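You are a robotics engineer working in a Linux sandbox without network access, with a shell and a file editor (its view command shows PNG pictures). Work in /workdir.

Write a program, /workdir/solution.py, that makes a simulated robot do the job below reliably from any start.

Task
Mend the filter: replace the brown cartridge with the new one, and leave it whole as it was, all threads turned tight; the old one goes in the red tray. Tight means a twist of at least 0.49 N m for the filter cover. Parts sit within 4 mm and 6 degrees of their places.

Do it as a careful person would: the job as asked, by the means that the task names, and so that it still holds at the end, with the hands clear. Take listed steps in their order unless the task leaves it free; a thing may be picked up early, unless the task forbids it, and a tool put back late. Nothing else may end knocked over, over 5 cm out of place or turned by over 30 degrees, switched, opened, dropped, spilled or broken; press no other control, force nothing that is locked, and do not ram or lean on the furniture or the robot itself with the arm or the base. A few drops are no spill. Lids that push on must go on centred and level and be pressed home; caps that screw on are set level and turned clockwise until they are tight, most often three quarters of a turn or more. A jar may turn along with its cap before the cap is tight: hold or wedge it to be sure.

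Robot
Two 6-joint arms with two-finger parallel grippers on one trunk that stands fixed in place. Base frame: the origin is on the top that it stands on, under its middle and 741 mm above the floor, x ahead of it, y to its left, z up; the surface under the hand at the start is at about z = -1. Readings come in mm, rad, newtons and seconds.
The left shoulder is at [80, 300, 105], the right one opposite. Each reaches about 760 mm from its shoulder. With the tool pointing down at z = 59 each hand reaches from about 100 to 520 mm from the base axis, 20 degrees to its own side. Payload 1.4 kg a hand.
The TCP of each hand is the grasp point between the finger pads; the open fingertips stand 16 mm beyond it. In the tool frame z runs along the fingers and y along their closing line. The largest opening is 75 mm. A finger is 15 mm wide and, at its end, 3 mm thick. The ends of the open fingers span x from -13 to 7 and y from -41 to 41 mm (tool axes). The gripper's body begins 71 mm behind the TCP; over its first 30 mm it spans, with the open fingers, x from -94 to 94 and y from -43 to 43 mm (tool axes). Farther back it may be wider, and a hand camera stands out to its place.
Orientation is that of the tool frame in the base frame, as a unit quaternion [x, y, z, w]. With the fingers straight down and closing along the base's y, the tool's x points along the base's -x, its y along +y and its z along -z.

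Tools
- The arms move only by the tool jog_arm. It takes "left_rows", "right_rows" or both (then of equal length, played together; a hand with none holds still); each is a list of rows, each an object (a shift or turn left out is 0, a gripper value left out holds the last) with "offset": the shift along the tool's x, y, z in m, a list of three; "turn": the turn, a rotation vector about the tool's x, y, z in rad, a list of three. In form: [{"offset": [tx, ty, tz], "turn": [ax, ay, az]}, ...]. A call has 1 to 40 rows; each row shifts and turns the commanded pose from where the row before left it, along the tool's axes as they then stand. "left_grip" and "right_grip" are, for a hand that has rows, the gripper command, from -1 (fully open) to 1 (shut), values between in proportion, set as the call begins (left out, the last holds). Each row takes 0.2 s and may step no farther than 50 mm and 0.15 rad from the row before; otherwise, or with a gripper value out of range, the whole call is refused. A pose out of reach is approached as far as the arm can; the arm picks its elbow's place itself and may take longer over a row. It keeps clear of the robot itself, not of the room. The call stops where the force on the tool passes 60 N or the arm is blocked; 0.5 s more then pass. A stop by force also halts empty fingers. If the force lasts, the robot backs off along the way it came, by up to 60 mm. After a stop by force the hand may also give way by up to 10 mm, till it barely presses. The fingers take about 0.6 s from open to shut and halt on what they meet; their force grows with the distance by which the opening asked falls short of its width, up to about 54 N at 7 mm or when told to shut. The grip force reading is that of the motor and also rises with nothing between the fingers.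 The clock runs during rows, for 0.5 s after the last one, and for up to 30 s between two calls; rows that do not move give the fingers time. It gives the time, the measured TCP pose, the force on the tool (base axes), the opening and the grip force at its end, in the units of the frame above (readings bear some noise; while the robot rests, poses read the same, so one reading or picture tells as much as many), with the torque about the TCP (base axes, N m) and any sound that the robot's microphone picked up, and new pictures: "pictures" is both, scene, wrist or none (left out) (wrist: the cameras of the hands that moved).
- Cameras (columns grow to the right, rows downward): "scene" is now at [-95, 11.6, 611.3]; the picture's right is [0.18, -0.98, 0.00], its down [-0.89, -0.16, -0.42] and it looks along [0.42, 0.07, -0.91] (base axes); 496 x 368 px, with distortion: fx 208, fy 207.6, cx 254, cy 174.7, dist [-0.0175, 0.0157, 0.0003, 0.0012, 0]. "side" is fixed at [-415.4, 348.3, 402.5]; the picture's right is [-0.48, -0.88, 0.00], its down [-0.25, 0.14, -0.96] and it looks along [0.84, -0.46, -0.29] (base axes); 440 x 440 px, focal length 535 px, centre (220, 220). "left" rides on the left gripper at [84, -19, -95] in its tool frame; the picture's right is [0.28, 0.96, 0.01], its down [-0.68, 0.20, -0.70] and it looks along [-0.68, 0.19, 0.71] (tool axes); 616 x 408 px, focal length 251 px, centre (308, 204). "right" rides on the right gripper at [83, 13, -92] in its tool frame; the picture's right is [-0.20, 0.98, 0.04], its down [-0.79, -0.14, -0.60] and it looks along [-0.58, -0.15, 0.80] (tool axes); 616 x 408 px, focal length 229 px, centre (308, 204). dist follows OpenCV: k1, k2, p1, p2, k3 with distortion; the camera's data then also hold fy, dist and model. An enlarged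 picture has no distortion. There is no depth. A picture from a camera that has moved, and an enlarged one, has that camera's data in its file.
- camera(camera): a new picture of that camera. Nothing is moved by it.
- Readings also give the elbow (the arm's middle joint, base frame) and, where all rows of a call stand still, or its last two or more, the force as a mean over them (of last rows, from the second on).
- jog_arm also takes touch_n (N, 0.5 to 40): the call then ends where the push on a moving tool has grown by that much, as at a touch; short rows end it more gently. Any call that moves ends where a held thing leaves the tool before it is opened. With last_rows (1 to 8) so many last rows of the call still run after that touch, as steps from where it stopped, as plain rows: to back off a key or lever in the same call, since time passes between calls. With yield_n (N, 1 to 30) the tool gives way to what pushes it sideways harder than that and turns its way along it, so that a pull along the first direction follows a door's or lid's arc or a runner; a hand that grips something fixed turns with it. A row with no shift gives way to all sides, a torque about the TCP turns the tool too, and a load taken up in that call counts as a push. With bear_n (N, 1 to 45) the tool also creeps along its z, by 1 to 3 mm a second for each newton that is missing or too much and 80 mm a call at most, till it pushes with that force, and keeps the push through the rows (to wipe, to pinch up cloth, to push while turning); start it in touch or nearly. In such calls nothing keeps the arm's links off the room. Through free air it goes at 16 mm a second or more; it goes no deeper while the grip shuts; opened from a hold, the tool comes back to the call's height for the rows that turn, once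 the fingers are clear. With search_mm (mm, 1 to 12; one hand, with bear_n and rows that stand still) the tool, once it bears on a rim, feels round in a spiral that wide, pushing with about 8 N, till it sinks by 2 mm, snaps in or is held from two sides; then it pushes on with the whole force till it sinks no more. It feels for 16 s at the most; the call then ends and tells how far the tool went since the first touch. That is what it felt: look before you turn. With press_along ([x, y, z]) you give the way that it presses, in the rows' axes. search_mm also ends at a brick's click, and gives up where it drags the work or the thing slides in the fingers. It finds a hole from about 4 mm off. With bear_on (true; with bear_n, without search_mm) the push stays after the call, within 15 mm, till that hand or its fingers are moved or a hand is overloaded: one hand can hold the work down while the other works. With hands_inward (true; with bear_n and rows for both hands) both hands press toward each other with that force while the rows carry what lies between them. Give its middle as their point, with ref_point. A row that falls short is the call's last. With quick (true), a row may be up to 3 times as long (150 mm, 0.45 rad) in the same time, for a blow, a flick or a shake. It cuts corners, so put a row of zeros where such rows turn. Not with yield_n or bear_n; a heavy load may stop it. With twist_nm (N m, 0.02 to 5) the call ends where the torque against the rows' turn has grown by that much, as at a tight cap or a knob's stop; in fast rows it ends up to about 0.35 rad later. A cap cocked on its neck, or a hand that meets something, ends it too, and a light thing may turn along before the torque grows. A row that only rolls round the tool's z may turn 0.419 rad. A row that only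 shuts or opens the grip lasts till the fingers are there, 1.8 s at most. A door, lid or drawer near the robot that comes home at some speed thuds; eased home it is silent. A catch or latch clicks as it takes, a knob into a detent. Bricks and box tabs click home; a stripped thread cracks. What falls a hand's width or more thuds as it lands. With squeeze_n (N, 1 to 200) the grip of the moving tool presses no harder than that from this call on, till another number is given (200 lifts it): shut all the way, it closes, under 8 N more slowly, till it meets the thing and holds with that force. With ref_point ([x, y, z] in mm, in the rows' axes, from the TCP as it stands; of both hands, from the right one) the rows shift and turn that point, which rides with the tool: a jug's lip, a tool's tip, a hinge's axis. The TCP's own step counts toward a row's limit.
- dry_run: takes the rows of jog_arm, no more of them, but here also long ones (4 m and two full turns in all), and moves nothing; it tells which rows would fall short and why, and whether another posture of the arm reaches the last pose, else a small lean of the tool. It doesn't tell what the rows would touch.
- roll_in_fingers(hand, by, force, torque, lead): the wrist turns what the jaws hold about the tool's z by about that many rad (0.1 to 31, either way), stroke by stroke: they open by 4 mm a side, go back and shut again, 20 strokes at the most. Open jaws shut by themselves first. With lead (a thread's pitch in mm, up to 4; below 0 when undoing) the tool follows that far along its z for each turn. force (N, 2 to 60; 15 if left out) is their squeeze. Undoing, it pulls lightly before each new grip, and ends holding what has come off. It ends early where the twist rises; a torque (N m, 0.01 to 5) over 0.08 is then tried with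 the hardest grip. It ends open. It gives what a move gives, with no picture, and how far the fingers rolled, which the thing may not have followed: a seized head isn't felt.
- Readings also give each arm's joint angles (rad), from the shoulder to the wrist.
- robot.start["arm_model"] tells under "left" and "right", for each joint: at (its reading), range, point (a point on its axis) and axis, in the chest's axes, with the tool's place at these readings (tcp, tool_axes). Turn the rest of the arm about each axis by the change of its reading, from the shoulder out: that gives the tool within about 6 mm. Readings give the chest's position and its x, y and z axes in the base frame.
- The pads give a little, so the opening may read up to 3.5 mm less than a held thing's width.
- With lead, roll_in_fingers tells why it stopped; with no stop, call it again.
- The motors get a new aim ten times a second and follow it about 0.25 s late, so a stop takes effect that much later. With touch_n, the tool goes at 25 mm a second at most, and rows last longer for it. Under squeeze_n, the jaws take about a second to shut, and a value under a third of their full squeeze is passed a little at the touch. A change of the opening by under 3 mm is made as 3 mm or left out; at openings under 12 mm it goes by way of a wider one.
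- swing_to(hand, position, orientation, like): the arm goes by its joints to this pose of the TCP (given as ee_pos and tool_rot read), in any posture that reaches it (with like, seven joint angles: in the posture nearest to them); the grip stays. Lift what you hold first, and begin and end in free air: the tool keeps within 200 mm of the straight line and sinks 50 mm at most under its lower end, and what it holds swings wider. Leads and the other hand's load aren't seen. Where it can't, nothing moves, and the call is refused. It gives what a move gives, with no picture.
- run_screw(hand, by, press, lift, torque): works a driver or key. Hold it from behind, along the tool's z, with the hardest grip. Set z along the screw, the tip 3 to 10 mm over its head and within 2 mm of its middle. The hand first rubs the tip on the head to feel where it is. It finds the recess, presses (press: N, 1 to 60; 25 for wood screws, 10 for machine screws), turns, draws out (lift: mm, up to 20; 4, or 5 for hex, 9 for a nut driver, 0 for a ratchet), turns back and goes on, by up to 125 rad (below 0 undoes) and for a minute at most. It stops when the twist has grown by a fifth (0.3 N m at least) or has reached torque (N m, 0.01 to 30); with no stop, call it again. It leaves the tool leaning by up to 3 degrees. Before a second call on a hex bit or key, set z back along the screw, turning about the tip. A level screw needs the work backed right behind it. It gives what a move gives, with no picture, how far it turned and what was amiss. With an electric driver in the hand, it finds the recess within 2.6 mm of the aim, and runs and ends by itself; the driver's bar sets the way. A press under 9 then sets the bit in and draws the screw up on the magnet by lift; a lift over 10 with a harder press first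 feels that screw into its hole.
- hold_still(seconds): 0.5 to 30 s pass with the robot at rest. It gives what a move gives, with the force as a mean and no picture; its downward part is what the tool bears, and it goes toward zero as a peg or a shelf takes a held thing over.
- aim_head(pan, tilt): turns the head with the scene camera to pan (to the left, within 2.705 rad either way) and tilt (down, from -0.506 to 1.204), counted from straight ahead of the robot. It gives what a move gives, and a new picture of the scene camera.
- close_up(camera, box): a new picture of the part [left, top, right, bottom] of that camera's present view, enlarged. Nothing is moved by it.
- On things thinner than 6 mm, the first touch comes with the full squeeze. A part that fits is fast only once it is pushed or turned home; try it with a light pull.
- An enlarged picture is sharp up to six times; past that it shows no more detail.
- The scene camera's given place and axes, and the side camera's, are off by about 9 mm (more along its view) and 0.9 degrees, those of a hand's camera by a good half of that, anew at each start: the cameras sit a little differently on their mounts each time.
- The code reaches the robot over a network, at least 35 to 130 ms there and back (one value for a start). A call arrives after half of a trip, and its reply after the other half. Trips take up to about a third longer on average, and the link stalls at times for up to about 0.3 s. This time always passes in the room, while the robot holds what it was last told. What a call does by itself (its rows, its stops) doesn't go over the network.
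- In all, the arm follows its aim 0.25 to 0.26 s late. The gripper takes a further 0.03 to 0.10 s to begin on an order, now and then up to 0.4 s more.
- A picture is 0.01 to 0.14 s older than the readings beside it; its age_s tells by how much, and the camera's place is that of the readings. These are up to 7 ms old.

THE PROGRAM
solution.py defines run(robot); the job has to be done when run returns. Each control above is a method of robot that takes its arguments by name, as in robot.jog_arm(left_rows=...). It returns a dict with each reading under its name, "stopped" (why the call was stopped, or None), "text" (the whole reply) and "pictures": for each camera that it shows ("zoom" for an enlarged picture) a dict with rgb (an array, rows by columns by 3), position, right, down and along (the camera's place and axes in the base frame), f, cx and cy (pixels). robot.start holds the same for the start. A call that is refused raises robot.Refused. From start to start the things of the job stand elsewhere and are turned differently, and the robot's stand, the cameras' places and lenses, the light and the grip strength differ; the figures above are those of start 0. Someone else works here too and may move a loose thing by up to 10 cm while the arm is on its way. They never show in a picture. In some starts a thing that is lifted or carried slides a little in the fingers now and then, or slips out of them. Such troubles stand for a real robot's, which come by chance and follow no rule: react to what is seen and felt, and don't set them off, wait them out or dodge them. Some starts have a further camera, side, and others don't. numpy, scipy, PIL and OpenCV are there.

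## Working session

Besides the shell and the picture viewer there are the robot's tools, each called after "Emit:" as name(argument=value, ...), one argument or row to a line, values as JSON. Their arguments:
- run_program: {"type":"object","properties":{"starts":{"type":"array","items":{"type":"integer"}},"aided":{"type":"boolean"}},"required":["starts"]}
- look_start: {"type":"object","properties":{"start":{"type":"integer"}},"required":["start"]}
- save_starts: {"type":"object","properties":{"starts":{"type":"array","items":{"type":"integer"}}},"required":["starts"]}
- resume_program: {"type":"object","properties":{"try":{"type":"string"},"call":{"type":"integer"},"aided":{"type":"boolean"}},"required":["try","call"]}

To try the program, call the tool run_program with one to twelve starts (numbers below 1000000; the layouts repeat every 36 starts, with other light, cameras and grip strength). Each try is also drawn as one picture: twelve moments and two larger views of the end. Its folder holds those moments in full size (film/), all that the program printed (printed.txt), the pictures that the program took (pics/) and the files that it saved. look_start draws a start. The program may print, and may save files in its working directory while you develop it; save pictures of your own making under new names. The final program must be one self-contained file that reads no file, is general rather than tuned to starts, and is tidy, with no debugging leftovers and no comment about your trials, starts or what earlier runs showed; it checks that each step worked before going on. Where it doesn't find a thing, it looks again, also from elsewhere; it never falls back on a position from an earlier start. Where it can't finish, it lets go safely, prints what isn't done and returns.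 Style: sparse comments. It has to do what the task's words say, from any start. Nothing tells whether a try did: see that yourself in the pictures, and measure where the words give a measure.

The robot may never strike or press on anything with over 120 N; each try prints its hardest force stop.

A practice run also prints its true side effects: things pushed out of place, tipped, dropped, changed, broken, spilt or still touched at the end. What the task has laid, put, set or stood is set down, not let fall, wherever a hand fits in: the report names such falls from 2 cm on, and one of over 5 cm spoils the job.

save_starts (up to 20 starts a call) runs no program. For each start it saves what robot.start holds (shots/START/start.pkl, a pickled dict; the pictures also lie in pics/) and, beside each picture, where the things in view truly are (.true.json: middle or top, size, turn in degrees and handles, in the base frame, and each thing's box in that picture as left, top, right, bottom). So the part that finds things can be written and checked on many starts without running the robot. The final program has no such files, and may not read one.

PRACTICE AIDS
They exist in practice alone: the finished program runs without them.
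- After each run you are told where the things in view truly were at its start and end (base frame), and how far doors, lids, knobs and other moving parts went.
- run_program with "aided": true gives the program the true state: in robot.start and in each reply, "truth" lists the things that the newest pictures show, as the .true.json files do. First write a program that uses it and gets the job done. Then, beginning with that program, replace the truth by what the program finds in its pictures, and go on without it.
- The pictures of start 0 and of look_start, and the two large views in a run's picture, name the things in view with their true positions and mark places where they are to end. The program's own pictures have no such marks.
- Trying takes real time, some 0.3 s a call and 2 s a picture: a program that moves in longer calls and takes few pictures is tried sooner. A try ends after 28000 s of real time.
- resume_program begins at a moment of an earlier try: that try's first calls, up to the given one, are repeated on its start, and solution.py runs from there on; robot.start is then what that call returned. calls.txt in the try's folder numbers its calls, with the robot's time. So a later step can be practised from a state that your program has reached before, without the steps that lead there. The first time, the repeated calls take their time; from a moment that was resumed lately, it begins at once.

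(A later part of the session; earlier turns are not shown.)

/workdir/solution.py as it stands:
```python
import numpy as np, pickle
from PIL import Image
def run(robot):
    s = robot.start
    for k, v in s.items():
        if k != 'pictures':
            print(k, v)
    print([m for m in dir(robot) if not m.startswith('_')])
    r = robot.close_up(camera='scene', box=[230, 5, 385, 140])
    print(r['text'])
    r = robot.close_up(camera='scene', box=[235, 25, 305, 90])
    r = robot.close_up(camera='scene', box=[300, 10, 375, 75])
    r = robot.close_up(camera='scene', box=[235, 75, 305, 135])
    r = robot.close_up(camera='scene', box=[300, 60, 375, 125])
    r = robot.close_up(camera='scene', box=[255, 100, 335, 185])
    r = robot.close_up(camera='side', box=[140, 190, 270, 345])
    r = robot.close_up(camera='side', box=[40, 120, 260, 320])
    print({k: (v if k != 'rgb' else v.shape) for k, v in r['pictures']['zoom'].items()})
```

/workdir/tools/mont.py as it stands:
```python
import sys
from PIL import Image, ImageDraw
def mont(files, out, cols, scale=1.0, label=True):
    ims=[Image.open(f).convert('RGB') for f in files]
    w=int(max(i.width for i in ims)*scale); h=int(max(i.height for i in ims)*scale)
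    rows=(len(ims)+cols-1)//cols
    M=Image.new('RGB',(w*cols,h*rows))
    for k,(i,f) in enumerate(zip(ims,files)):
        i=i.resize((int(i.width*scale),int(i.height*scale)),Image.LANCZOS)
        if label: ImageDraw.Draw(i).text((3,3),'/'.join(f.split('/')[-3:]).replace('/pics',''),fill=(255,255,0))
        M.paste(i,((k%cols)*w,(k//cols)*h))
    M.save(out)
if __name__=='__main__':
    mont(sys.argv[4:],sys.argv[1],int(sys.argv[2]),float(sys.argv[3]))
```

View /workdir/tmp/a.png

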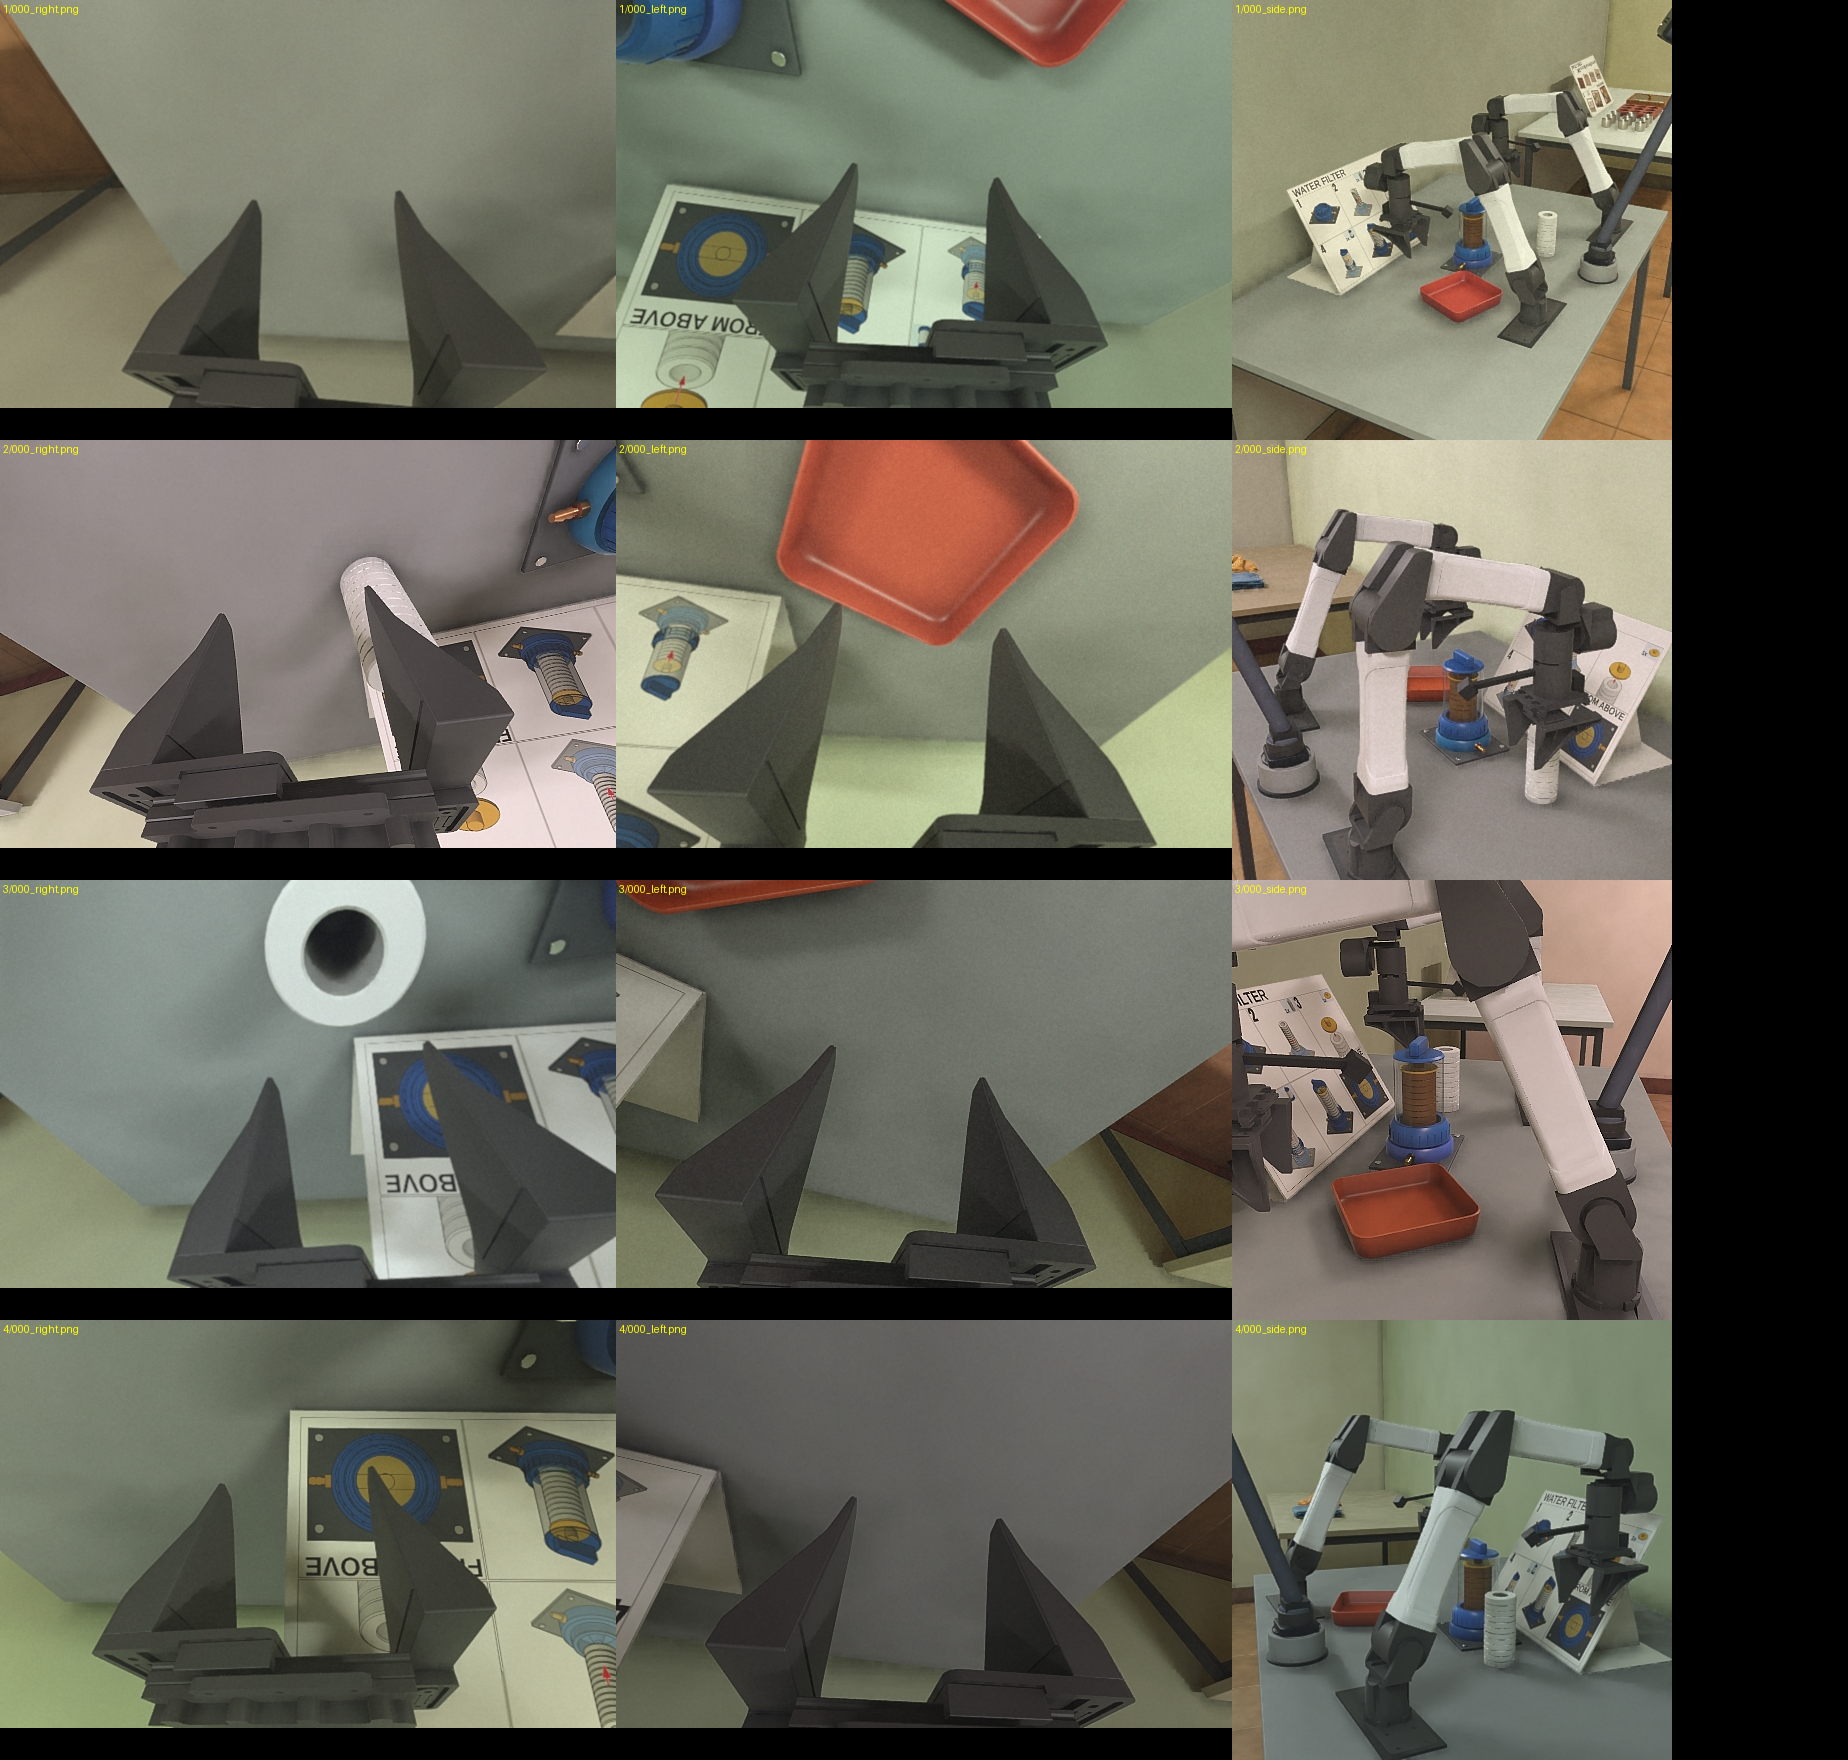

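```bash
cd /workdir; mkdir -p src; cat > src/kin.py <<'EOF'
import numpy as np
from scipy.spatial.transform import Rotation as Rot

JOINTS = [0, 1, 3, 4, 5, 6]
UP = np.array([0.0, 0.0, 1.0])


def unit(v):
    return np.asarray(v, float) / np.linalg.norm(v)


def rot(v):
    a = float(np.linalg.norm(v))
    if a < 1e-12:
        return np.eye(3)
    x, y, z = np.asarray(v, float) / a
    k = np.array([[0, -z, y], [z, 0, -x], [-y, x, 0]])
    return np.eye(3) + np.sin(a) * k + (1 - np.cos(a)) * k @ k


def rotvec(R):
    return Rot.from_matrix(R).as_rotvec()


def aim(azimuth, lean):
    """Tool axes with the fingers leaning from straight down toward azimuth, closing level."""
    return rot(UP * azimuth) @ rot([0, -lean, 0]) @ np.diag([-1.0, 1.0, -1.0])


class Chain:
    def __init__(self, start, hand):
        m = start["arm_model"][hand]
        axes = np.array(start["chest axes"], float).T
        origin = np.array(start["chest position"], float)
        self.q0 = np.array(m["at"])[JOINTS]
        self.lo, self.hi = np.array(m["range"])[JOINTS].T
        self.points = np.array(m["point"])[JOINTS] @ axes.T + origin
        self.axes = np.array([axes @ unit(m["axis"][j]) for j in JOINTS])
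        self.tcp = axes @ np.array(m["tcp"]) + origin
        self.tool = Rot.from_matrix(axes @ np.array(m["tool_axes"]).T).as_matrix()

    def frames(self, q):
        R, t, points, axes = np.eye(3), np.zeros(3), [], []
        for p, a, d in zip(self.points, self.axes, q - self.q0):
            points.append(R @ p + t)
            axes.append(R @ a)
            R = R @ rot(a * d)
            t = points[-1] - R @ p
        return R @ self.tcp + t, R @ self.tool, np.array(points), np.array(axes)

    def fk(self, q):
        return self.frames(q)[:2]

    def ik(self, p, R, q=None):
        q = (self.q0 if q is None else q).copy()
        for _ in range(40):
            tp, tR, points, axes = self.frames(q)
            err = np.r_[(p - tp) / 200, rotvec(R @ tR.T)]
            if np.linalg.norm(err) < 1e-4:
                return q
            J = np.vstack([np.cross(axes, tp - points).T / 200, axes.T])
            dq = np.linalg.solve(J.T @ J + 1e-4 * np.eye(6), J.T @ err)
            q += dq * min(1, 0.4 / np.abs(dq).max())
        return None

    def margin(self, q):
        return -1 if q is None else float(min((q - self.lo).min(), (self.hi - q).min()))
EOF
cat > tmp/k1.py <<'EOF'
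import sys; sys.path.insert(0,'src')
from kin import *
import pickle
np.set_printoptions(precision=2,suppress=True,linewidth=200)
s=pickle.load(open('shots/0/start.pkl','rb'))
C=Chain(s,'right')
print(C.tool, Rot.from_quat(s['right_tool_rot']).as_matrix())
p,R,P,A=C.frames(np.array([0,0,0,0,np.pi/2,0]));print(p,R,P,A,sep='\n')
for i in (3,7):
  s2=pickle.load(open(f'shots/{i}/start.pkl','rb'))
  for h in ('left','right'):
    p,R,P,A=Chain(s2,h).frames(np.array([0,0,0,0,np.pi/2,0]));print(h,p,P.ravel(),A.ravel())
for r in (300,350,400,450,500):
  for z in (178,320):
    print('r',r,'z',z)
    for lean in (0,5,10,15,20,30,45,60,75,90):
        q=C.q0; ok=[]
        for az in range(0,120,5):
            q2=C.ik(np.array([60+r,-300,z]),aim(np.radians(az),np.radians(lean)),q)
            if q2 is None: break
            q=q2
            if C.margin(q)>0.03: ok.append(az)
        print('  ',lean,(ok[0],ok[-1]) if ok else None,end='')
    print()
EOF
python3 tmp/k1.py
```

```text
[[-1.    0.01  0.04]
 [ 0.01  1.    0.02]
 [-0.04  0.02 -1.  ]] [[-1.    0.01  0.03]
 [ 0.01  1.    0.02]
 [-0.03  0.02 -1.  ]]
[  63.94 -300.13  854.26]
[[ 1. -0.  0.]
 [ 0.  1. -0.]
 [-0.  0.  1.]]
[[  60.   -300.1    64.  ]
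 [  80.   -300.06  104.9 ]
 [  79.96 -300.03  368.91]
 [  19.91 -300.06  613.95]
 [ -19.55 -300.1   688.02]
 [  19.94 -300.1   723.33]]
[[ 0.  0.  1.]
 [ 0.  1.  0.]
 [ 0.  1. -0.]
 [ 0.  1.  0.]
 [ 1. -0. -0.]
 [ 0. -0.  1.]]
left [ 63.99 300.09 854.42] [ 60.   300.1   64.2   80.   300.03 105.1   79.99 300.03 369.12  20.   300.08 614.12 -19.47 300.04 688.18  19.99 300.11 723.43] [ 0.  0. -1.  0.  1.  0.  0.  1. -0.  0.  1.  0. -1.  0.  0. -0.  0. -1.]
right [  64.18 -299.89  854.36] [  60.   -299.9    64.2    80.   -299.84  105.1    80.04 -299.87  369.09   20.07 -299.83  614.1   -19.35 -299.91  688.09   20.14 -299.9   723.31] [ 0.  0.  1. -0.  1.  0. -0.  1. -0. -0.  1.  0.  1.  0. -0.  0.  0.  1.]
left [ 64.   300.05 854.04] [ 60.   300.1   63.9   80.   300.03 104.8   80.   300.1  368.79  19.98 300.1  613.77 -19.49 300.06 687.75  19.98 300.09 723.08] [ 0.  0. -1. -0.  1.  0. -0.  1.  0. -0.  1.  0. -1. -0.  0. -0.  0. -1.]
right [  64.11 -299.93  854.19] [  60.   -299.9    63.9    80.   -299.84  104.8    80.03 -299.86  368.86   20.02 -299.85  613.84  -19.45 -299.93  687.9    20.   -299.85  723.14] [ 0.  0.  1. -0.  1.  0. -0.  1.  0. -0.  1.  0.  1.  0. -0.  0.  0.  1.]
r 300 z 178
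   0 None   5 (0, 55)   10 (0, 75)   15 (0, 75)   20 (0, 75)   30 (0, 75)   45 (0, 75)   60 (0, 70)   75 (0, 65)   90 (0, 50)
r 300 z 320
   0 None   5 None   10 None   15 None   20 None   30 None   45 (0, 40)   60 (0, 50)   75 (0, 55)   90 (0, 50)
r 350 z 178
   0 None   5 None   10 (0, 55)   15 (0, 65)   20 (0, 70)   30 (0, 75)   45 (0, 75)   60 (0, 70)   75 (0, 65)   90 (0, 55)
r 350 z 320
   0 None   5 None   10 None   15 None   20 None   30 None   45 (0, 40)   60 (0, 55)   75 (0, 60)   90 (0, 55)
r 400 z 178
   0 None   5 None   10 None   15 (0, 45)   20 (0, 60)   30 (0, 70)   45 (0, 70)   60 (0, 70)   75 (0, 70)   90 (0, 60)
r 400 z 320
   0 None   5 None   10 None   15 None   20 None   30 None   45 (0, 35)   60 (0, 55)   75 (0, 60)   90 (0, 60)
r 450 z 178
   0 None   5 None   10 None   15 None   20 (0, 30)   30 (0, 55)   45 (0, 65)   60 (0, 70)   75 (0, 70)   90 (0, 60)
r 450 z 320
   0 None   5 None   10 None   15 None   20 None   30 None   45 (0, 20)   60 (0, 50)   75 (0, 60)   90 (0, 60)
r 500 z 178
   0 None   5 None   10 None   15 None   20 None   30 (0, 35)   45 (0, 60)   60 (0, 65)   75 (0, 70)   90 (0, 65)
r 500 z 320
   0 None   5 None   10 None   15 None   20 None   30 None   45 None   60 (0, 40)   75 (0, 55)   90 (0, 65)
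```

```bash
cd /workdir
cat > tmp/e1.py <<'EOF'

def run(robot):
    np.set_printoptions(precision=2,suppress=True,linewidth=200)
    s=robot.start
    for h,base in (('left',np.array([60,300.])),):
        C=Chain(s,h)
        p=np.array(s[h+'_ee_pos']);R=Rot.from_quat(s[h+'_tool_rot']).as_matrix()
        def go(p2,R2,n=None,**kw):
            nonlocal p,R
            d=rotvec(R.T@R2)
            n=n or int(max(np.linalg.norm(p2-p)/30,np.linalg.norm(d)/0.12))+1
            rows=[];Rk=R
            for k in range(n):
                rows.append({'offset':(Rk.T@(p2-p)/n/1000).tolist(),'turn':(d/n).tolist()})
                Rk=Rk@rot(d/n)
            r=robot.jog_arm(**{h+'_rows':rows},**kw)
            p,R=p2,R2
            pm=np.array(r[h+'_ee_pos']);Rm=Rot.from_quat(r[h+'_tool_rot']).as_matrix()
            q=np.array(r[h+'_joint angles'])[JOINTS]
            pf,Rf=C.fk(q)
            print('t',r['time_s'],'cmd',p,'err',pm-p,np.degrees(rotvec(Rm@R.T)),'dq',np.degrees(q-C.ik(p,R,q)),'fk',pf-pm,'F',r[h+'_ft_force'],r[h+'_torque'],r['stopped'])
            return r
        r=go(p,R);print(r['text']);print(r.keys())
        go(p,R);go(p,R)
        go(p+[-40,0,0],R)
        go(p,R)
        go(np.array([330,250,250.]),aim(-0.2,0.7))
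        go(p,R);go(p,R)
        go(np.array([300,50,260.]),aim(-0.9,0.7))
        go(p,R);go(p,R)
        for d in ([2,0,0],[2,0,0],[2,0,0],[-2,0,0],[-2,0,0],[-2,0,0],[-2,0,0],[-2,0,0],[-2,0,0],[-2,0,0],[0,0,2],[0,0,2],[0,0,2],[0,0,2],[0,0,2],[0,0,-2],[0,0,-2],[0,0,-2],[0,0,-2],[0,0,-2],[0,0,-2],[0,0,-2],[0,0,20],[0,0,-20],[20,0,0],[-20,0,0],[0,20,0],[0,-20,0]):
            go(p+d,R)
        r=go(np.array([290,0,230.]),aim(-0.9,0.55),pictures='both')
        print(r['text'])
        print(robot.dry_run(left_rows=[{'turn':[0,0.5,0]}])['text'])
EOF
cat src/kin.py tmp/e1.py > solution.py
```

```text
(no output)
```

Emit:
run_program(
  starts=[0],
  aided=true,
)

```text
start 0: the program ran to its end; ended at 33 s after 41 calls; force stops 0; side effects: none; picture: runs/003_start0/film.png
truly, at the start (base frame, mm): cartridge middle [473.0, -272.0, 61.0], turned -99.0 degrees; yellow guide plug middle [306.0, -27.0, 147.0], turned -58.0 degrees; filter cover middle [306.0, -27.0, 110.0], turned -58.0 degrees; brown cartridge middle [306.0, -27.0, 81.0], turned -58.0 degrees; scrap top [215.0, 205.0, 3.0], turned -73.0 degrees; red tray middle [215.0, 205.0, 16.0], turned -73.0 degrees; leaflet middle [542.0, -39.0, 132.0], turned -64.0 degrees
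truly, at the end (base frame, mm): cartridge middle [473.0, -272.0, 61.0], turned -99.0 degrees; yellow guide plug middle [306.0, -27.0, 147.0], turned -58.0 degrees; filter cover middle [306.0, -27.0, 110.0], turned -58.0 degrees; brown cartridge middle [306.0, -27.0, 81.0], turned -58.0 degrees; scrap top [215.0, 205.0, 3.0], turned -73.0 degrees; leaflet middle [542.0, -39.0, 132.0], turned -64.0 degrees; red tray middle [215.0, 205.0, 16.0], turned -73.0 degrees
 [4.0, -1.9, 4.1] [0.06, 0.12, -0.05] None
t 27.8 cmd [292.  50. 256.] err [ 0.6  1.7 -5.3] [ 1.8   1.48 -0.33] dq [-0.31  1.62 -1.11  1.91 -0.19 -0.6 ] fk [ 0.17  0.   -0.83] F [4.2, -2.7, 3.6] [0.12, 0.09, -0.02] None
t 28.5 cmd [292.  50. 276.] err [ 4.6 -2.1  2.5] [-1.08 -1.32 -0.22] dq [-0.31 -0.42  0.64 -1.94 -0.25 -0.6 ] fk [-0.03 -0.31  0.19] F [-0.8, 2.5, -2.9] [-0.1, -0.08, -0.08] None
t 29.3 cmd [292.  50. 256.] err [-1.4  3.7 -6.6] [ 2.27  1.94 -0.25] dq [-0.31  1.62 -1.23  2.71 -0.19 -0.49] fk [ 0.13 -0.04 -0.39] F [3.2, -2.6, 3.3] [0.11, 0.06, -0.1] None
t 30.1 cmd [312.  50. 256.] err [-8.8  7.5 -4.5] [1.66 1.08 1.  ] dq [ 0.61 -0.91  1.02  1.89  1.28  0.96] fk [-0.11 -0.08 -0.48] F [-3.4, 2.5, -3.6] [0.11, 0.09, 0.1] None
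t 30.8 cmd [292.  50. 256.] err [ 0.   0.1 -5.8] [ 1.49  1.54 -0.86] dq [-0.19  1.5  -0.83  1.51 -0.65 -0.77] fk [-0.16 -0.14 -0.58] F [3.8, -2.6, 3.8] [0.11, 0.04, -0.05] None
t 31.6 cmd [292.  70. 256.] err [ 0.7 -3.2 -2. ] [0.95 0.62 0.87] dq [ 0.83  1.35 -1.15  0.82  1.14  1.13] fk [-0.39 -0.25 -0.07] F [2.7, -3.5, 4.6] [-0.01, 0.03, 0.05] None
t 32.3 cmd [292.  50. 256.] err [-7.9  6.3 -6.4] [ 1.33  1.46 -0.92] dq [-0.02 -0.68  1.29  1.51 -0.59 -0.66] fk [ 0.19  0.1  -0.74] F [-2.4, 3.6, -3.5] [0.05, 0.06, -0.12] None
t 33.4 cmd [290.   0. 230.] err [ 1.4 -2.9 -1.6] [-1.09 -0.31 -0.83] dq [-0.18 -0.55  1.37 -1.82 -0.85 -0.65] fk [-0.34  0.25  0.14] F [-1.6, 4.0, -5.2] [-0.09, -0.02, -0.08] None
time_s: 33.4
left_ee_pos: [291.4, -2.9, 228.4]
left_tool_rot: [0.423, 0.862, -0.127, 0.25]
left_ft_force: [-1.6, 4.0, -5.2]
left_torque: [-0.09, -0.02, -0.08]
left_gripper_width: 75.0
left_grip_force: 0.0
left_joint angles: [0.916, 0.122, 0.0, 1.333, 1.119, 1.566, 0.005]
left_elbow: [92.0, 258.2, 366.9]
right_ee_pos: [401.2, -291.9, 135.7]
right_tool_rot: [0.003, 1.0, 0.009, 0.018]
right_ft_force: [0.0, -0.2, -0.4]
right_torque: [0.0, 0.02, 0.03]
right_gripper_width: 75.0
right_grip_force: 0.2
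right_joint angles: [0.014, 0.414, 0.0, 1.276, 1.415, 1.553, 0.019]
right_elbow: [186.0, -298.1, 346.9]
left joints allow a turn about the tool's z of: [2.094, -2.094]
chest position: [-0.0, -0.1, 104.9]
chest axes: [[1.0, 0.0, 0.0], [0.0, 1.0, 0.0], [0.0, 0.0, 1.0]]
head pan, tilt: [0.176, 1.136]
left hand would fall short: row 1 (row 1: joint 4 at its end (1 is at the shoulder); short by 2.0 mm and 0.262 rad; no clear posture reaches the last pose from here; it does with the tool turned by [-0.209, -0.157, 0.0] rad about the base axes)
```

```bash
cd /workdir; d=$(ls -d runs/* | tail -1); cat $d/printed.txt; ls $d/pics
```

```text
t 0.8 cmd [400.4 292.1 130.8] err [ 0.  -0.3  0. ] [0. 0. 0.] dq [ 0.1   0.07 -0.06  0.09  0.01 -0.01] fk [-0.13 -0.3  -0.12] F [-1.0, 0.8, 0.1] [-0.03, 0.0, 0.04] None
time_s: 0.8
left_ee_pos: [400.4, 291.8, 130.8]
left_tool_rot: [-0.002, 1.0, -0.009, 0.003]
left_ft_force: [-1.0, 0.8, 0.1]
left_mean force: [0.3, -0.17, 0.1]
left_torque: [-0.03, 0.0, 0.04]
left_gripper_width: 75.0
left_grip_force: 0.1
left_joint angles: [0.014, 0.44, 0.0, 1.262, 1.435, 1.553, 0.016]
left_elbow: [191.9, 298.0, 344.0]
right_ee_pos: [401.2, -291.8, 135.7]
right_tool_rot: [0.003, 1.0, 0.009, 0.018]
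right_ft_force: [0.7, 0.8, -1.0]
right_mean force: [0.01, 0.03, -0.06]
right_torque: [0.01, -0.01, 0.0]
right_gripper_width: 75.0
right_grip_force: 0.0
right_joint angles: [0.014, 0.414, 0.0, 1.276, 1.415, 1.553, 0.019]
right_elbow: [186.0, -298.1, 346.9]
left joints allow a turn about the tool's z of: [2.094, -2.094]
chest position: [-0.0, -0.1, 104.9]
chest axes: [[1.0, 0.0, 0.0], [0.0, 1.0, 0.0], [0.0, 0.0, 1.0]]
head pan, tilt: [0.176, 1.136]
dict_keys(['stopped', 'text', 'time_s', 'left_ee_pos', 'left_tool_rot', 'left_ft_force', 'left_mean force', 'left_torque', 'left_gripper_width', 'left_grip_force', 'left_joint angles', 'left_elbow', 'right_ee_pos', 'right_tool_rot', 'right_ft_force', 'right_mean force', 'right_torque', 'right_gripper_width', 'right_grip_force', 'right_joint angles', 'right_elbow', "left joints allow a turn about the tool's z of", 'chest position', 'chest axes', 'head pan, tilt', 'truth', 'pictures'])
t 1.5 cmd [400.4 292.1 130.8] err [ 0.  -0.3  0. ] [0. 0. 0.] dq [ 0.1   0.07 -0.06  0.09  0.01 -0.01] fk [-0.13 -0.3  -0.12] F [0.6, -0.7, -0.1] [-0.01, -0.03, 0.01] None
t 2.3 cmd [400.4 292.1 130.8] err [ 0.  -0.3  0. ] [0. 0. 0.] dq [ 0.1   0.07 -0.06  0.09  0.01 -0.01] fk [-0.13 -0.3  -0.12] F [0.5, 0.7, -0.5] [0.01, -0.05, 0.0] None
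t 3.2 cmd [360.4 292.1 130.8] err [-3.2 -0.1 -1.4] [-0.    2.29 -0.14] dq [ 0.14  1.42 -1.    1.86  0.01 -0.09] fk [ 0.03 -0.49 -0.42] F [5.7, -0.4, 2.1] [0.01, 0.08, -0.03] None
t 4.0 cmd [360.4 292.1 130.8] err [-1.7  0.  -3.3] [-0.    1.83 -0.13] dq [ 0.02  1.42 -0.72  1.17  0.01 -0.09] fk [ 0.27 -0.02 -0.14] F [5.8, 0.2, 2.5] [-0.01, 0.08, 0.01] None
t 6.0 cmd [330. 250. 250.] err [-4.3  0.4 -0.1] [-0.4   1.68  0.62] dq [-0.2   0.5  -1.03  2.04 -0.44  0.74] fk [-0.29 -0.48 -0.1 ] F [1.9, 1.1, 3.9] [-0.03, 0.09, 0.02] None
t 6.7 cmd [330. 250. 250.] err [-3.   0.1 -0.6] [-0.49  1.43  0.47] dq [-0.2   0.5  -0.86  1.52 -0.44  0.74] fk [ 0.01 -0.46  0.42] F [2.5, 0.9, 2.9] [-0.04, 0.12, 0.02] None
t 7.5 cmd [330. 250. 250.] err [-3.   0.1 -0.6] [-0.49  1.43  0.47] dq [-0.2   0.5  -0.86  1.52 -0.44  0.74] fk [ 0.01 -0.46  0.42] F [1.4, 1.2, 3.4] [-0.02, 0.12, 0.01] None
t 9.4 cmd [300.  50. 260.] err [-4.  10.8 -6.2] [1.41 1.21 1.84] dq [-0.42 -0.92  1.56  1.31  1.1   1.07] fk [ 0.07 -0.1  -0.85] F [-2.8, 2.5, -3.0] [0.09, 0.05, 0.09] None
t 10.2 cmd [300.  50. 260.] err [-4.1 10.7 -5.8] [1.45 1.03 1.52] dq [-0.42 -0.92  1.44  1.31  0.99  0.67] fk [ 0.33 -0.19 -0.56] F [-1.7, 3.2, -3.1] [0.08, 0.05, 0.07] None
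t 11.0 cmd [300.  50. 260.] err [-4.1 10.7 -5.8] [1.45 1.03 1.52] dq [-0.42 -0.92  1.44  1.31  0.99  0.67] fk [ 0.33 -0.19 -0.56] F [-3.0, 2.7, -4.2] [0.06, 0.08, 0.06] None
t 11.7 cmd [302.  50. 260.] err [-5.4  9.7 -6. ] [1.47 0.97 1.38] dq [-0.13 -1.05  1.55  1.32  1.12  0.78] fk [ 0.15  0.2  -0.27] F [-3.0, 2.1, -4.8] [0.07, 0.02, 0.07] None
t 12.5 cmd [304.  50. 260.] err [-5.5  8.1 -5.5] [1.55 1.05 1.26] dq [ 0.05 -0.84  1.2   1.32  1.07  0.78] fk [0.25 0.11 0.18] F [-2.9, 3.3, -4.9] [0.07, 0.06, 0.12] None
t 13.3 cmd [306.  50. 260.] err [-5.8  6.8 -4.2] [1.3  0.85 0.94] dq [ 0.28 -0.69  0.91  1.33  1.09  0.71] fk [ 0.27 -0.18 -0.23] F [-4.6, 3.4, -4.7] [0.05, 0.07, 0.04] None
t 14.1 cmd [304.  50. 260.] err [-4.3  6.5 -4.2] [1.3  0.85 0.94] dq [ 0.05 -0.44  0.63  1.32  0.9   0.49] fk [ 0.42 -0.01  0.09] F [-2.7, 1.7, -1.8] [0.1, 0.02, 0.08] None
t 14.9 cmd [302.  50. 260.] err [-2.5  6.  -4.3] [1.39 0.93 0.82] dq [-0.13 -0.14  0.46  1.32  0.72  0.27] fk [-0.03  0.17 -0.5 ] F [-0.3, 0.2, -0.4] [0.08, 0.07, 0.01] None
t 15.6 cmd [300.  50. 260.] err [-0.7  5.9 -4.3] [1.39 0.93 0.82] dq [-0.42  0.17  0.18  1.31  0.53  0.04] fk [ 0.17  0.27 -0.5 ] F [0.0, -0.2, 0.1] [0.08, 0.05, 0.0] None
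t 16.4 cmd [298.  50. 260.] err [ 0.4  5.2 -4.2] [1.34 0.91 0.55] dq [-0.49  0.47 -0.09  1.3   0.34 -0.07] fk [ 0.03 -0.05 -0.6 ] F [2.1, 1.0, -0.1] [0.06, 0.0, 0.01] None
t 17.1 cmd [296.  50. 260.] err [ 1.1  4.2 -4. ] [1.4  0.84 0.31] dq [-0.5   0.65 -0.36  1.28  0.14 -0.3 ] fk [-0.11 -0.02 -0.15] F [1.6, 0.5, 1.3] [0.09, 0.05, -0.04] None
t 17.9 cmd [294.  50. 260.] err [ 1.2  2.5 -4.2] [ 1.34  0.94 -0.12] dq [-0.29  0.95 -0.62  1.27 -0.05 -0.54] fk [-0.43 -0.45  0.05] F [1.2, -0.1, 0.7] [0.06, 0.02, -0.07] None
t 18.7 cmd [292.  50. 260.] err [ 2.5  1.7 -3.9] [ 1.31  0.79 -0.25] dq [-0.54  1.24 -0.83  1.25 -0.19 -0.66] fk [-0.01  0.26 -0.6 ] F [3.5, -0.5, 3.1] [0.05, 0.04, -0.03] None
t 19.4 cmd [292.  50. 262.] err [ 2.1  1.4 -5.9] [ 1.18  0.86 -0.18] dq [-0.42  1.05 -0.22  0.77 -0.19 -0.66] fk [-0.03  0.01 -0.26] F [2.7, -0.9, 1.1] [0.05, 0.06, -0.06] None
t 20.2 cmd [292.  50. 264.] err [ 2.1  1.4 -7.9] [ 1.32  0.91 -0.17] dq [-0.42  0.86  0.46  0.29 -0.25 -0.66] fk [-0.15 -0.1  -0.25] F [2.1, -0.5, -2.1] [0.03, -0.01, -0.07] None
t 20.9 cmd [292.  50. 266.] err [ 2.1  1.4 -9.8] [ 1.32  0.91 -0.17] dq [-0.42  0.65  1.14 -0.19 -0.25 -0.66] fk [-0.15 -0.1  -0.35] F [-0.5, 2.3, -3.7] [-0.02, -0.04, -0.04] None
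t 21.7 cmd [292.  50. 268.] err [ 3.2  0.3 -7. ] [ 0.63  0.31 -0.15] dq [-0.42  0.45  0.91 -0.67 -0.25 -0.66] fk [-0.02 -0.25  0.38] F [-0.4, 2.0, -4.0] [-0.04, -0.1, -0.07] None
t 22.5 cmd [292.  50. 270.] err [ 3.6 -0.3 -6.1] [ 0.38  0.03 -0.18] dq [-0.42  0.24  1.21 -1.15 -0.25 -0.66] fk [ 0.1  -0.18 -0.1 ] F [-0.4, 3.1, -4.0] [-0.07, -0.08, -0.04] None
t 23.2 cmd [292.  50. 268.] err [ 3.3 -0.5 -4.2] [ 0.38  0.03 -0.18] dq [-0.42  0.45  0.51 -0.67 -0.19 -0.6 ] fk [ 0.48  0.11 -0.  ] F [0.2, 0.9, -2.4] [-0.05, -0.06, -0.06] None
t 24.0 cmd [292.  50. 266.] err [ 3.4 -0.5 -2.2] [ 0.38  0.03 -0.18] dq [-0.42  0.65 -0.18 -0.19 -0.25 -0.6 ] fk [ 0.26 -0.    0.  ] F [1.0, 0.4, 0.4] [-0.02, 0.01, -0.04] None
t 24.7 cmd [292.  50. 264.] err [ 3.1 -0.8 -0.2] [ 0.38  0.03 -0.18] dq [-0.31  0.86 -0.74  0.29 -0.19 -0.6 ] fk [ 0.04  0.09 -0.7 ] F [3.3, -1.3, 3.0] [-0.01, -0.04, -0.05] None
t 25.5 cmd [292.  50. 262.] err [ 2.9 -0.6 -0.1] [ 0.59  0.22 -0.13] dq [-0.31  1.05 -1.13  0.77 -0.19 -0.6 ] fk [-0.13  0.27 -0.53] F [2.8, -1.7, 3.9] [0.02, 0.04, -0.06] None
t 26.3 cmd [292.  50. 260.] err [ 1.5  0.5 -2.6] [ 1.13  0.76 -0.17] dq [-0.31  1.24 -1.    1.25 -0.19 -0.6 ] fk [ 0.2   0.26 -0.87] F [3.5, -2.6, 3.5] [0.06, 0.02, -0.07] None
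t 27.0 cmd [292.  50. 258.] err [ 1.   1.2 -3.9] [ 1.47  1.12 -0.25] dq [-0.31  1.43 -1.15  1.61 -0.19 -0.49] fk [ 0.22 -0.08 -0.44] F [4.0, -1.9, 4.1] [0.06, 0.12, -0.05] None
t 27.8 cmd [292.  50. 256.] err [ 0.6  1.7 -5.3] [ 1.8   1.48 -0.33] dq [-0.31  1.62 -1.11  1.91 -0.19 -0.6 ] fk [ 0.17  0.   -0.83] F [4.2, -2.7, 3.6] [0.12, 0.09, -0.02] None
t 28.5 cmd [292.  50. 276.] err [ 4.6 -2.1  2.5] [-1.08 -1.32 -0.22] dq [-0.31 -0.42  0.64 -1.94 -0.25 -0.6 ] fk [-0.03 -0.31  0.19] F [-0.8, 2.5, -2.9] [-0.1, -0.08, -0.08] None
t 29.3 cmd [292.  50. 256.] err [-1.4  3.7 -6.6] [ 2.27  1.94 -0.25] dq [-0.31  1.62 -1.23  2.71 -0.19 -0.49] fk [ 0.13 -0.04 -0.39] F [3.2, -2.6, 3.3] [0.11, 0.06, -0.1] None
t 30.1 cmd [312.  50. 256.] err [-8.8  7.5 -4.5] [1.66 1.08 1.  ] dq [ 0.61 -0.91  1.02  1.89  1.28  0.96] fk [-0.11 -0.08 -0.48] F [-3.4, 2.5, -3.6] [0.11, 0.09, 0.1] None
t 30.8 cmd [292.  50. 256.] err [ 0.   0.1 -5.8] [ 1.49  1.54 -0.86] dq [-0.19  1.5  -0.83  1.51 -0.65 -0.77] fk [-0.16 -0.14 -0.58] F [3.8, -2.6, 3.8] [0.11, 0.04, -0.05] None
t 31.6 cmd [292.  70. 256.] err [ 0.7 -3.2 -2. ] [0.95 0.62 0.87] dq [ 0.83  1.35 -1.15  0.82  1.14  1.13] fk [-0.39 -0.25 -0.07] F [2.7, -3.5, 4.6] [-0.01, 0.03, 0.05] None
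t 32.3 cmd [292.  50. 256.] err [-7.9  6.3 -6.4] [ 1.33  1.46 -0.92] dq [-0.02 -0.68  1.29  1.51 -0.59 -0.66] fk [ 0.19  0.1  -0.74] F [-2.4, 3.6, -3.5] [0.05, 0.06, -0.12] None
t 33.4 cmd [290.   0. 230.] err [ 1.4 -2.9 -1.6] [-1.09 -0.31 -0.83] dq [-0.18 -0.55  1.37 -1.82 -0.85 -0.65] fk [-0.34  0.25  0.14] F [-1.6, 4.0, -5.2] [-0.09, -0.02, -0.08] None
time_s: 33.4
left_ee_pos: [291.4, -2.9, 228.4]
left_tool_rot: [0.423, 0.862, -0.127, 0.25]
left_ft_force: [-1.6, 4.0, -5.2]
left_torque: [-0.09, -0.02, -0.08]
left_gripper_width: 75.0
left_grip_force: 0.0
left_joint angles: [0.916, 0.122, 0.0, 1.333, 1.119, 1.566, 0.005]
left_elbow: [92.0, 258.2, 366.9]
right_ee_pos: [401.2, -291.9, 135.7]
right_tool_rot: [0.003, 1.0, 0.009, 0.018]
right_ft_force: [0.0, -0.2, -0.4]
right_torque: [0.0, 0.02, 0.03]
right_gripper_width: 75.0
right_grip_force: 0.2
right_joint angles: [0.014, 0.414, 0.0, 1.276, 1.415, 1.553, 0.019]
right_elbow: [186.0, -298.1, 346.9]
left joints allow a turn about the tool's z of: [2.094, -2.094]
chest position: [-0.0, -0.1, 104.9]
chest axes: [[1.0, 0.0, 0.0], [0.0, 1.0, 0.0], [0.0, 0.0, 1.0]]
head pan, tilt: [0.176, 1.136]
left hand would fall short: row 1 (row 1: joint 4 at its end (1 is at the shoulder); short by 2.0 mm and 0.262 rad; no clear posture reaches the last pose from here; it does with the tool turned by [-0.209, -0.157, 0.0] rad about the base axes)
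000_left.json
000_left.png
000_right.json
000_right.png
000_scene.json
000_scene.png
000_side.json
000_side.png
046_left.json
046_left.png
046_scene.json
046_scene.png
```

```bash
cd /workdir
python3 tools/mont.py tmp/a.png 2 1.3 runs/003_start0/pics/046*.png
cat > tmp/e2.py <<'EOF'
def proj(p,P):
    d=np.asarray(P,float)-p['position']
    return np.array([p['cx']+p['f']*(d@p['right'])/(d@p['along']),p['cy']+p['f']*(d@p['down'])/(d@p['along'])]),p['f']/(d@p['along'])
def run(robot):
    import pickle
    s=robot.start; out=[s]
    T={t['name']:t for t in s['truth']}
    c=np.array(T['filter cover']['centre'])
    for cam in ('side','scene'):
        for P,sz in ((c-[0,0,15],125),(c+[0,0,55],55),(c-[0,0,85],90),(T['cartridge']['centre'],85)):
            uv,k=proj(s['pictures'][cam],P)
            try:
                out.append(robot.close_up(camera=cam,box=[uv[0]-sz*k,uv[1]-sz*k,uv[0]+sz*k,uv[1]+sz*k]))
            except robot.Refused as e: print(e)
    pickle.dump(out,open('out.pkl','wb'))
EOF
cat src/kin.py tmp/e2.py > solution.py
```

```text
(no output)
```

View /workdir/tmp/a.png

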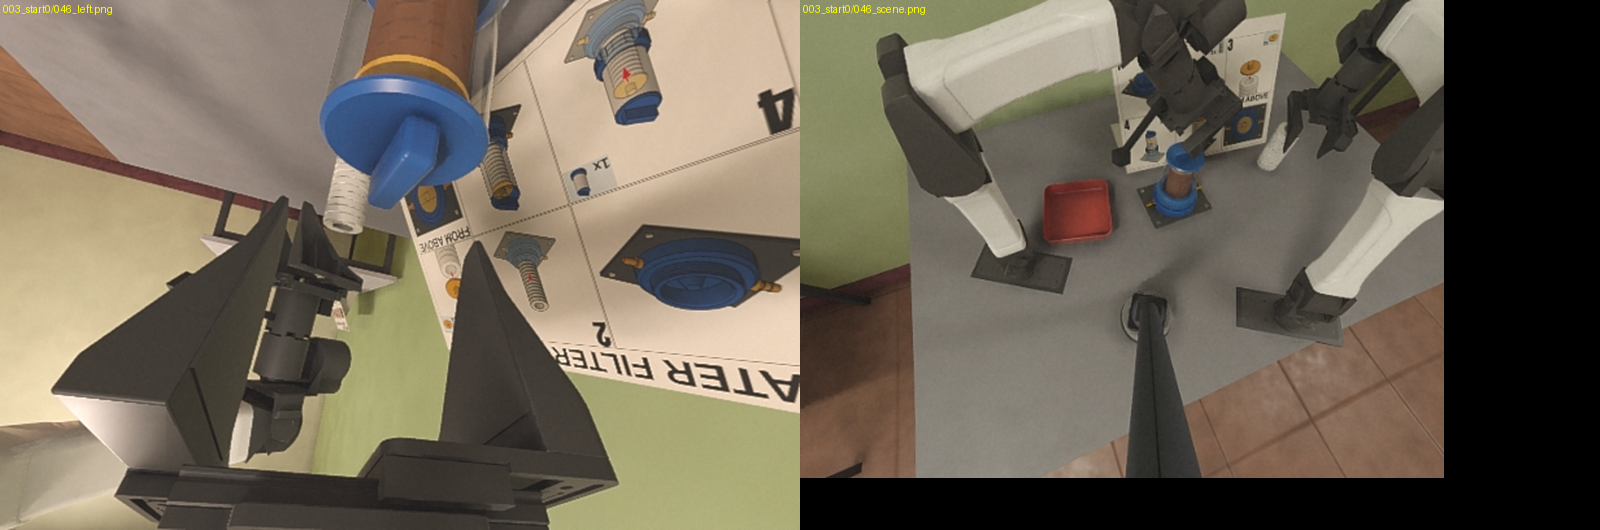

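Emit:
run_program(
  starts=[0,3],
  aided=true,
)

```text
start 0: the program ran to its end; ended at 0 s after 8 calls; force stops 0; side effects: none; picture: runs/004_start0/film.png
truly, at the start (base frame, mm): cartridge middle [473.0, -272.0, 61.0], turned -99.0 degrees; yellow guide plug middle [306.0, -27.0, 147.0], turned -58.0 degrees; filter cover middle [306.0, -27.0, 110.0], turned -58.0 degrees; brown cartridge middle [306.0, -27.0, 81.0], turned -58.0 degrees; scrap top [215.0, 205.0, 3.0], turned -73.0 degrees; red tray middle [215.0, 205.0, 16.0], turned -73.0 degrees; leaflet middle [542.0, -39.0, 132.0], turned -64.0 degrees
truly, at the end (base frame, mm): cartridge middle [473.0, -272.0, 61.0], turned -99.0 degrees; yellow guide plug middle [306.0, -27.0, 147.0], turned -58.0 degrees; filter cover middle [306.0, -27.0, 110.0], turned -58.0 degrees; brown cartridge middle [306.0, -27.0, 81.0], turned -58.0 degrees; scrap top [215.0, 205.0, 3.0], turned -73.0 degrees; red tray middle [215.0, 205.0, 16.0], turned -73.0 degrees; leaflet middle [542.0, -39.0, 132.0], turned -64.0 degrees

start 3: the program ran to its end; ended at 1 s after 8 calls; force stops 0; side effects: none; picture: runs/004_start3/film.png
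truly, at the start (base frame, mm): cartridge middle [253.0, -282.0, 55.0], turned -140.0 degrees; yellow guide plug middle [285.0, -56.0, 141.0], turned -99.0 degrees; filter cover middle [285.0, -56.0, 104.0], turned -99.0 degrees; brown cartridge middle [285.0, -56.0, 75.0], turned -99.0 degrees; scrap top [287.0, 156.0, -3.0], turned -66.0 degrees; red tray middle [287.0, 156.0, 10.0], turned -66.0 degrees; leaflet middle [498.0, -104.0, 125.0], turned -103.0 degrees
truly, at the end (base frame, mm): cartridge middle [253.0, -282.0, 55.0], turned -140.0 degrees; yellow guide plug middle [285.0, -56.0, 141.0], turned -99.0 degrees; filter cover middle [285.0, -56.0, 104.0], turned -99.0 degrees; brown cartridge middle [285.0, -56.0, 75.0], turned -99.0 degrees; scrap top [287.0, 156.0, -3.0], turned -66.0 degrees; red tray middle [287.0, 156.0, 10.0], turned -66.0 degrees; leaflet middle [498.0, -104.0, 125.0], turned -103.0 degrees
```

```bash
cd /workdir; ls runs/004_start0; python3 - <<'EOF'
import pickle,numpy as np,cv2
ims=[]
for st in (0,3):
    o=pickle.load(open(f'runs/004_start{st}/out.pkl','rb'))
    for r in o[1:]:
        p=r['pictures']['zoom'];print(st,r['text'],p['f'],p['cx'],p['cy'],p['rgb'].shape)
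    for k in (2,3):
        ims.append(cv2.resize(o[k]['pictures']['zoom']['rgb'],None,fx=2,fy=2,interpolation=cv2.INTER_CUBIC))
cv2.imwrite('tmp/a.png',np.vstack([np.hstack(ims[:2]),np.hstack(ims[2:])])[:,:,::-1])
EOF
```

```text
calls.txt
film
film.png
out.pkl
pics
printed.txt
solution.py
0 2.85 times; it has an f, cx and cy of its own 1526.4 250.1 116.6 (440, 440, 3)
0 6.33 times; it has an f, cx and cy of its own 3388.7 288.7 252.6 (440, 440, 3)
0 4.05 times; it has an f, cx and cy of its own 2168.7 261.7 -87.5 (440, 440, 3)
0 5.46 times; it has an f, cx and cy of its own 2922.0 -84.1 181.5 (440, 440, 3)
0 4.46 times; it has an f, cx and cy of its own 927.1 88.5 382.3 (369, 496, 3)
0 9.11 times; it has an f, cx and cy of its own 1894.9 -114.4 732.1 (369, 496, 3)
0 6.83 times; it has an f, cx and cy of its own 1420.4 26.0 398.8 (369, 496, 3)
0 7.37 times; it has an f, cx and cy of its own 1533.1 -568.3 680.9 (369, 496, 3)
3 2.85 times; it has an f, cx and cy of its own 1549.8 308.3 209.7 (440, 440, 3)
3 6.31 times; it has an f, cx and cy of its own 3433.1 420.7 462.7 (440, 440, 3)
3 4.06 times; it has an f, cx and cy of its own 2205.4 342.7 43.0 (440, 440, 3)
3 5.26 times; it has an f, cx and cy of its own 2858.9 243.9 301.2 (440, 440, 3)
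3 3.74 times; it has an f, cx and cy of its own 958.1 271.3 228.7 (369, 496, 3)
3 7.71 times; it has an f, cx and cy of its own 1974.8 301.2 410.1 (369, 496, 3)
3 5.66 times; it has an f, cx and cy of its own 1450.3 280.3 169.1 (369, 496, 3)
3 5.76 times; it has an f, cx and cy of its own 1476.1 -211.1 218.5 (369, 496, 3)
```

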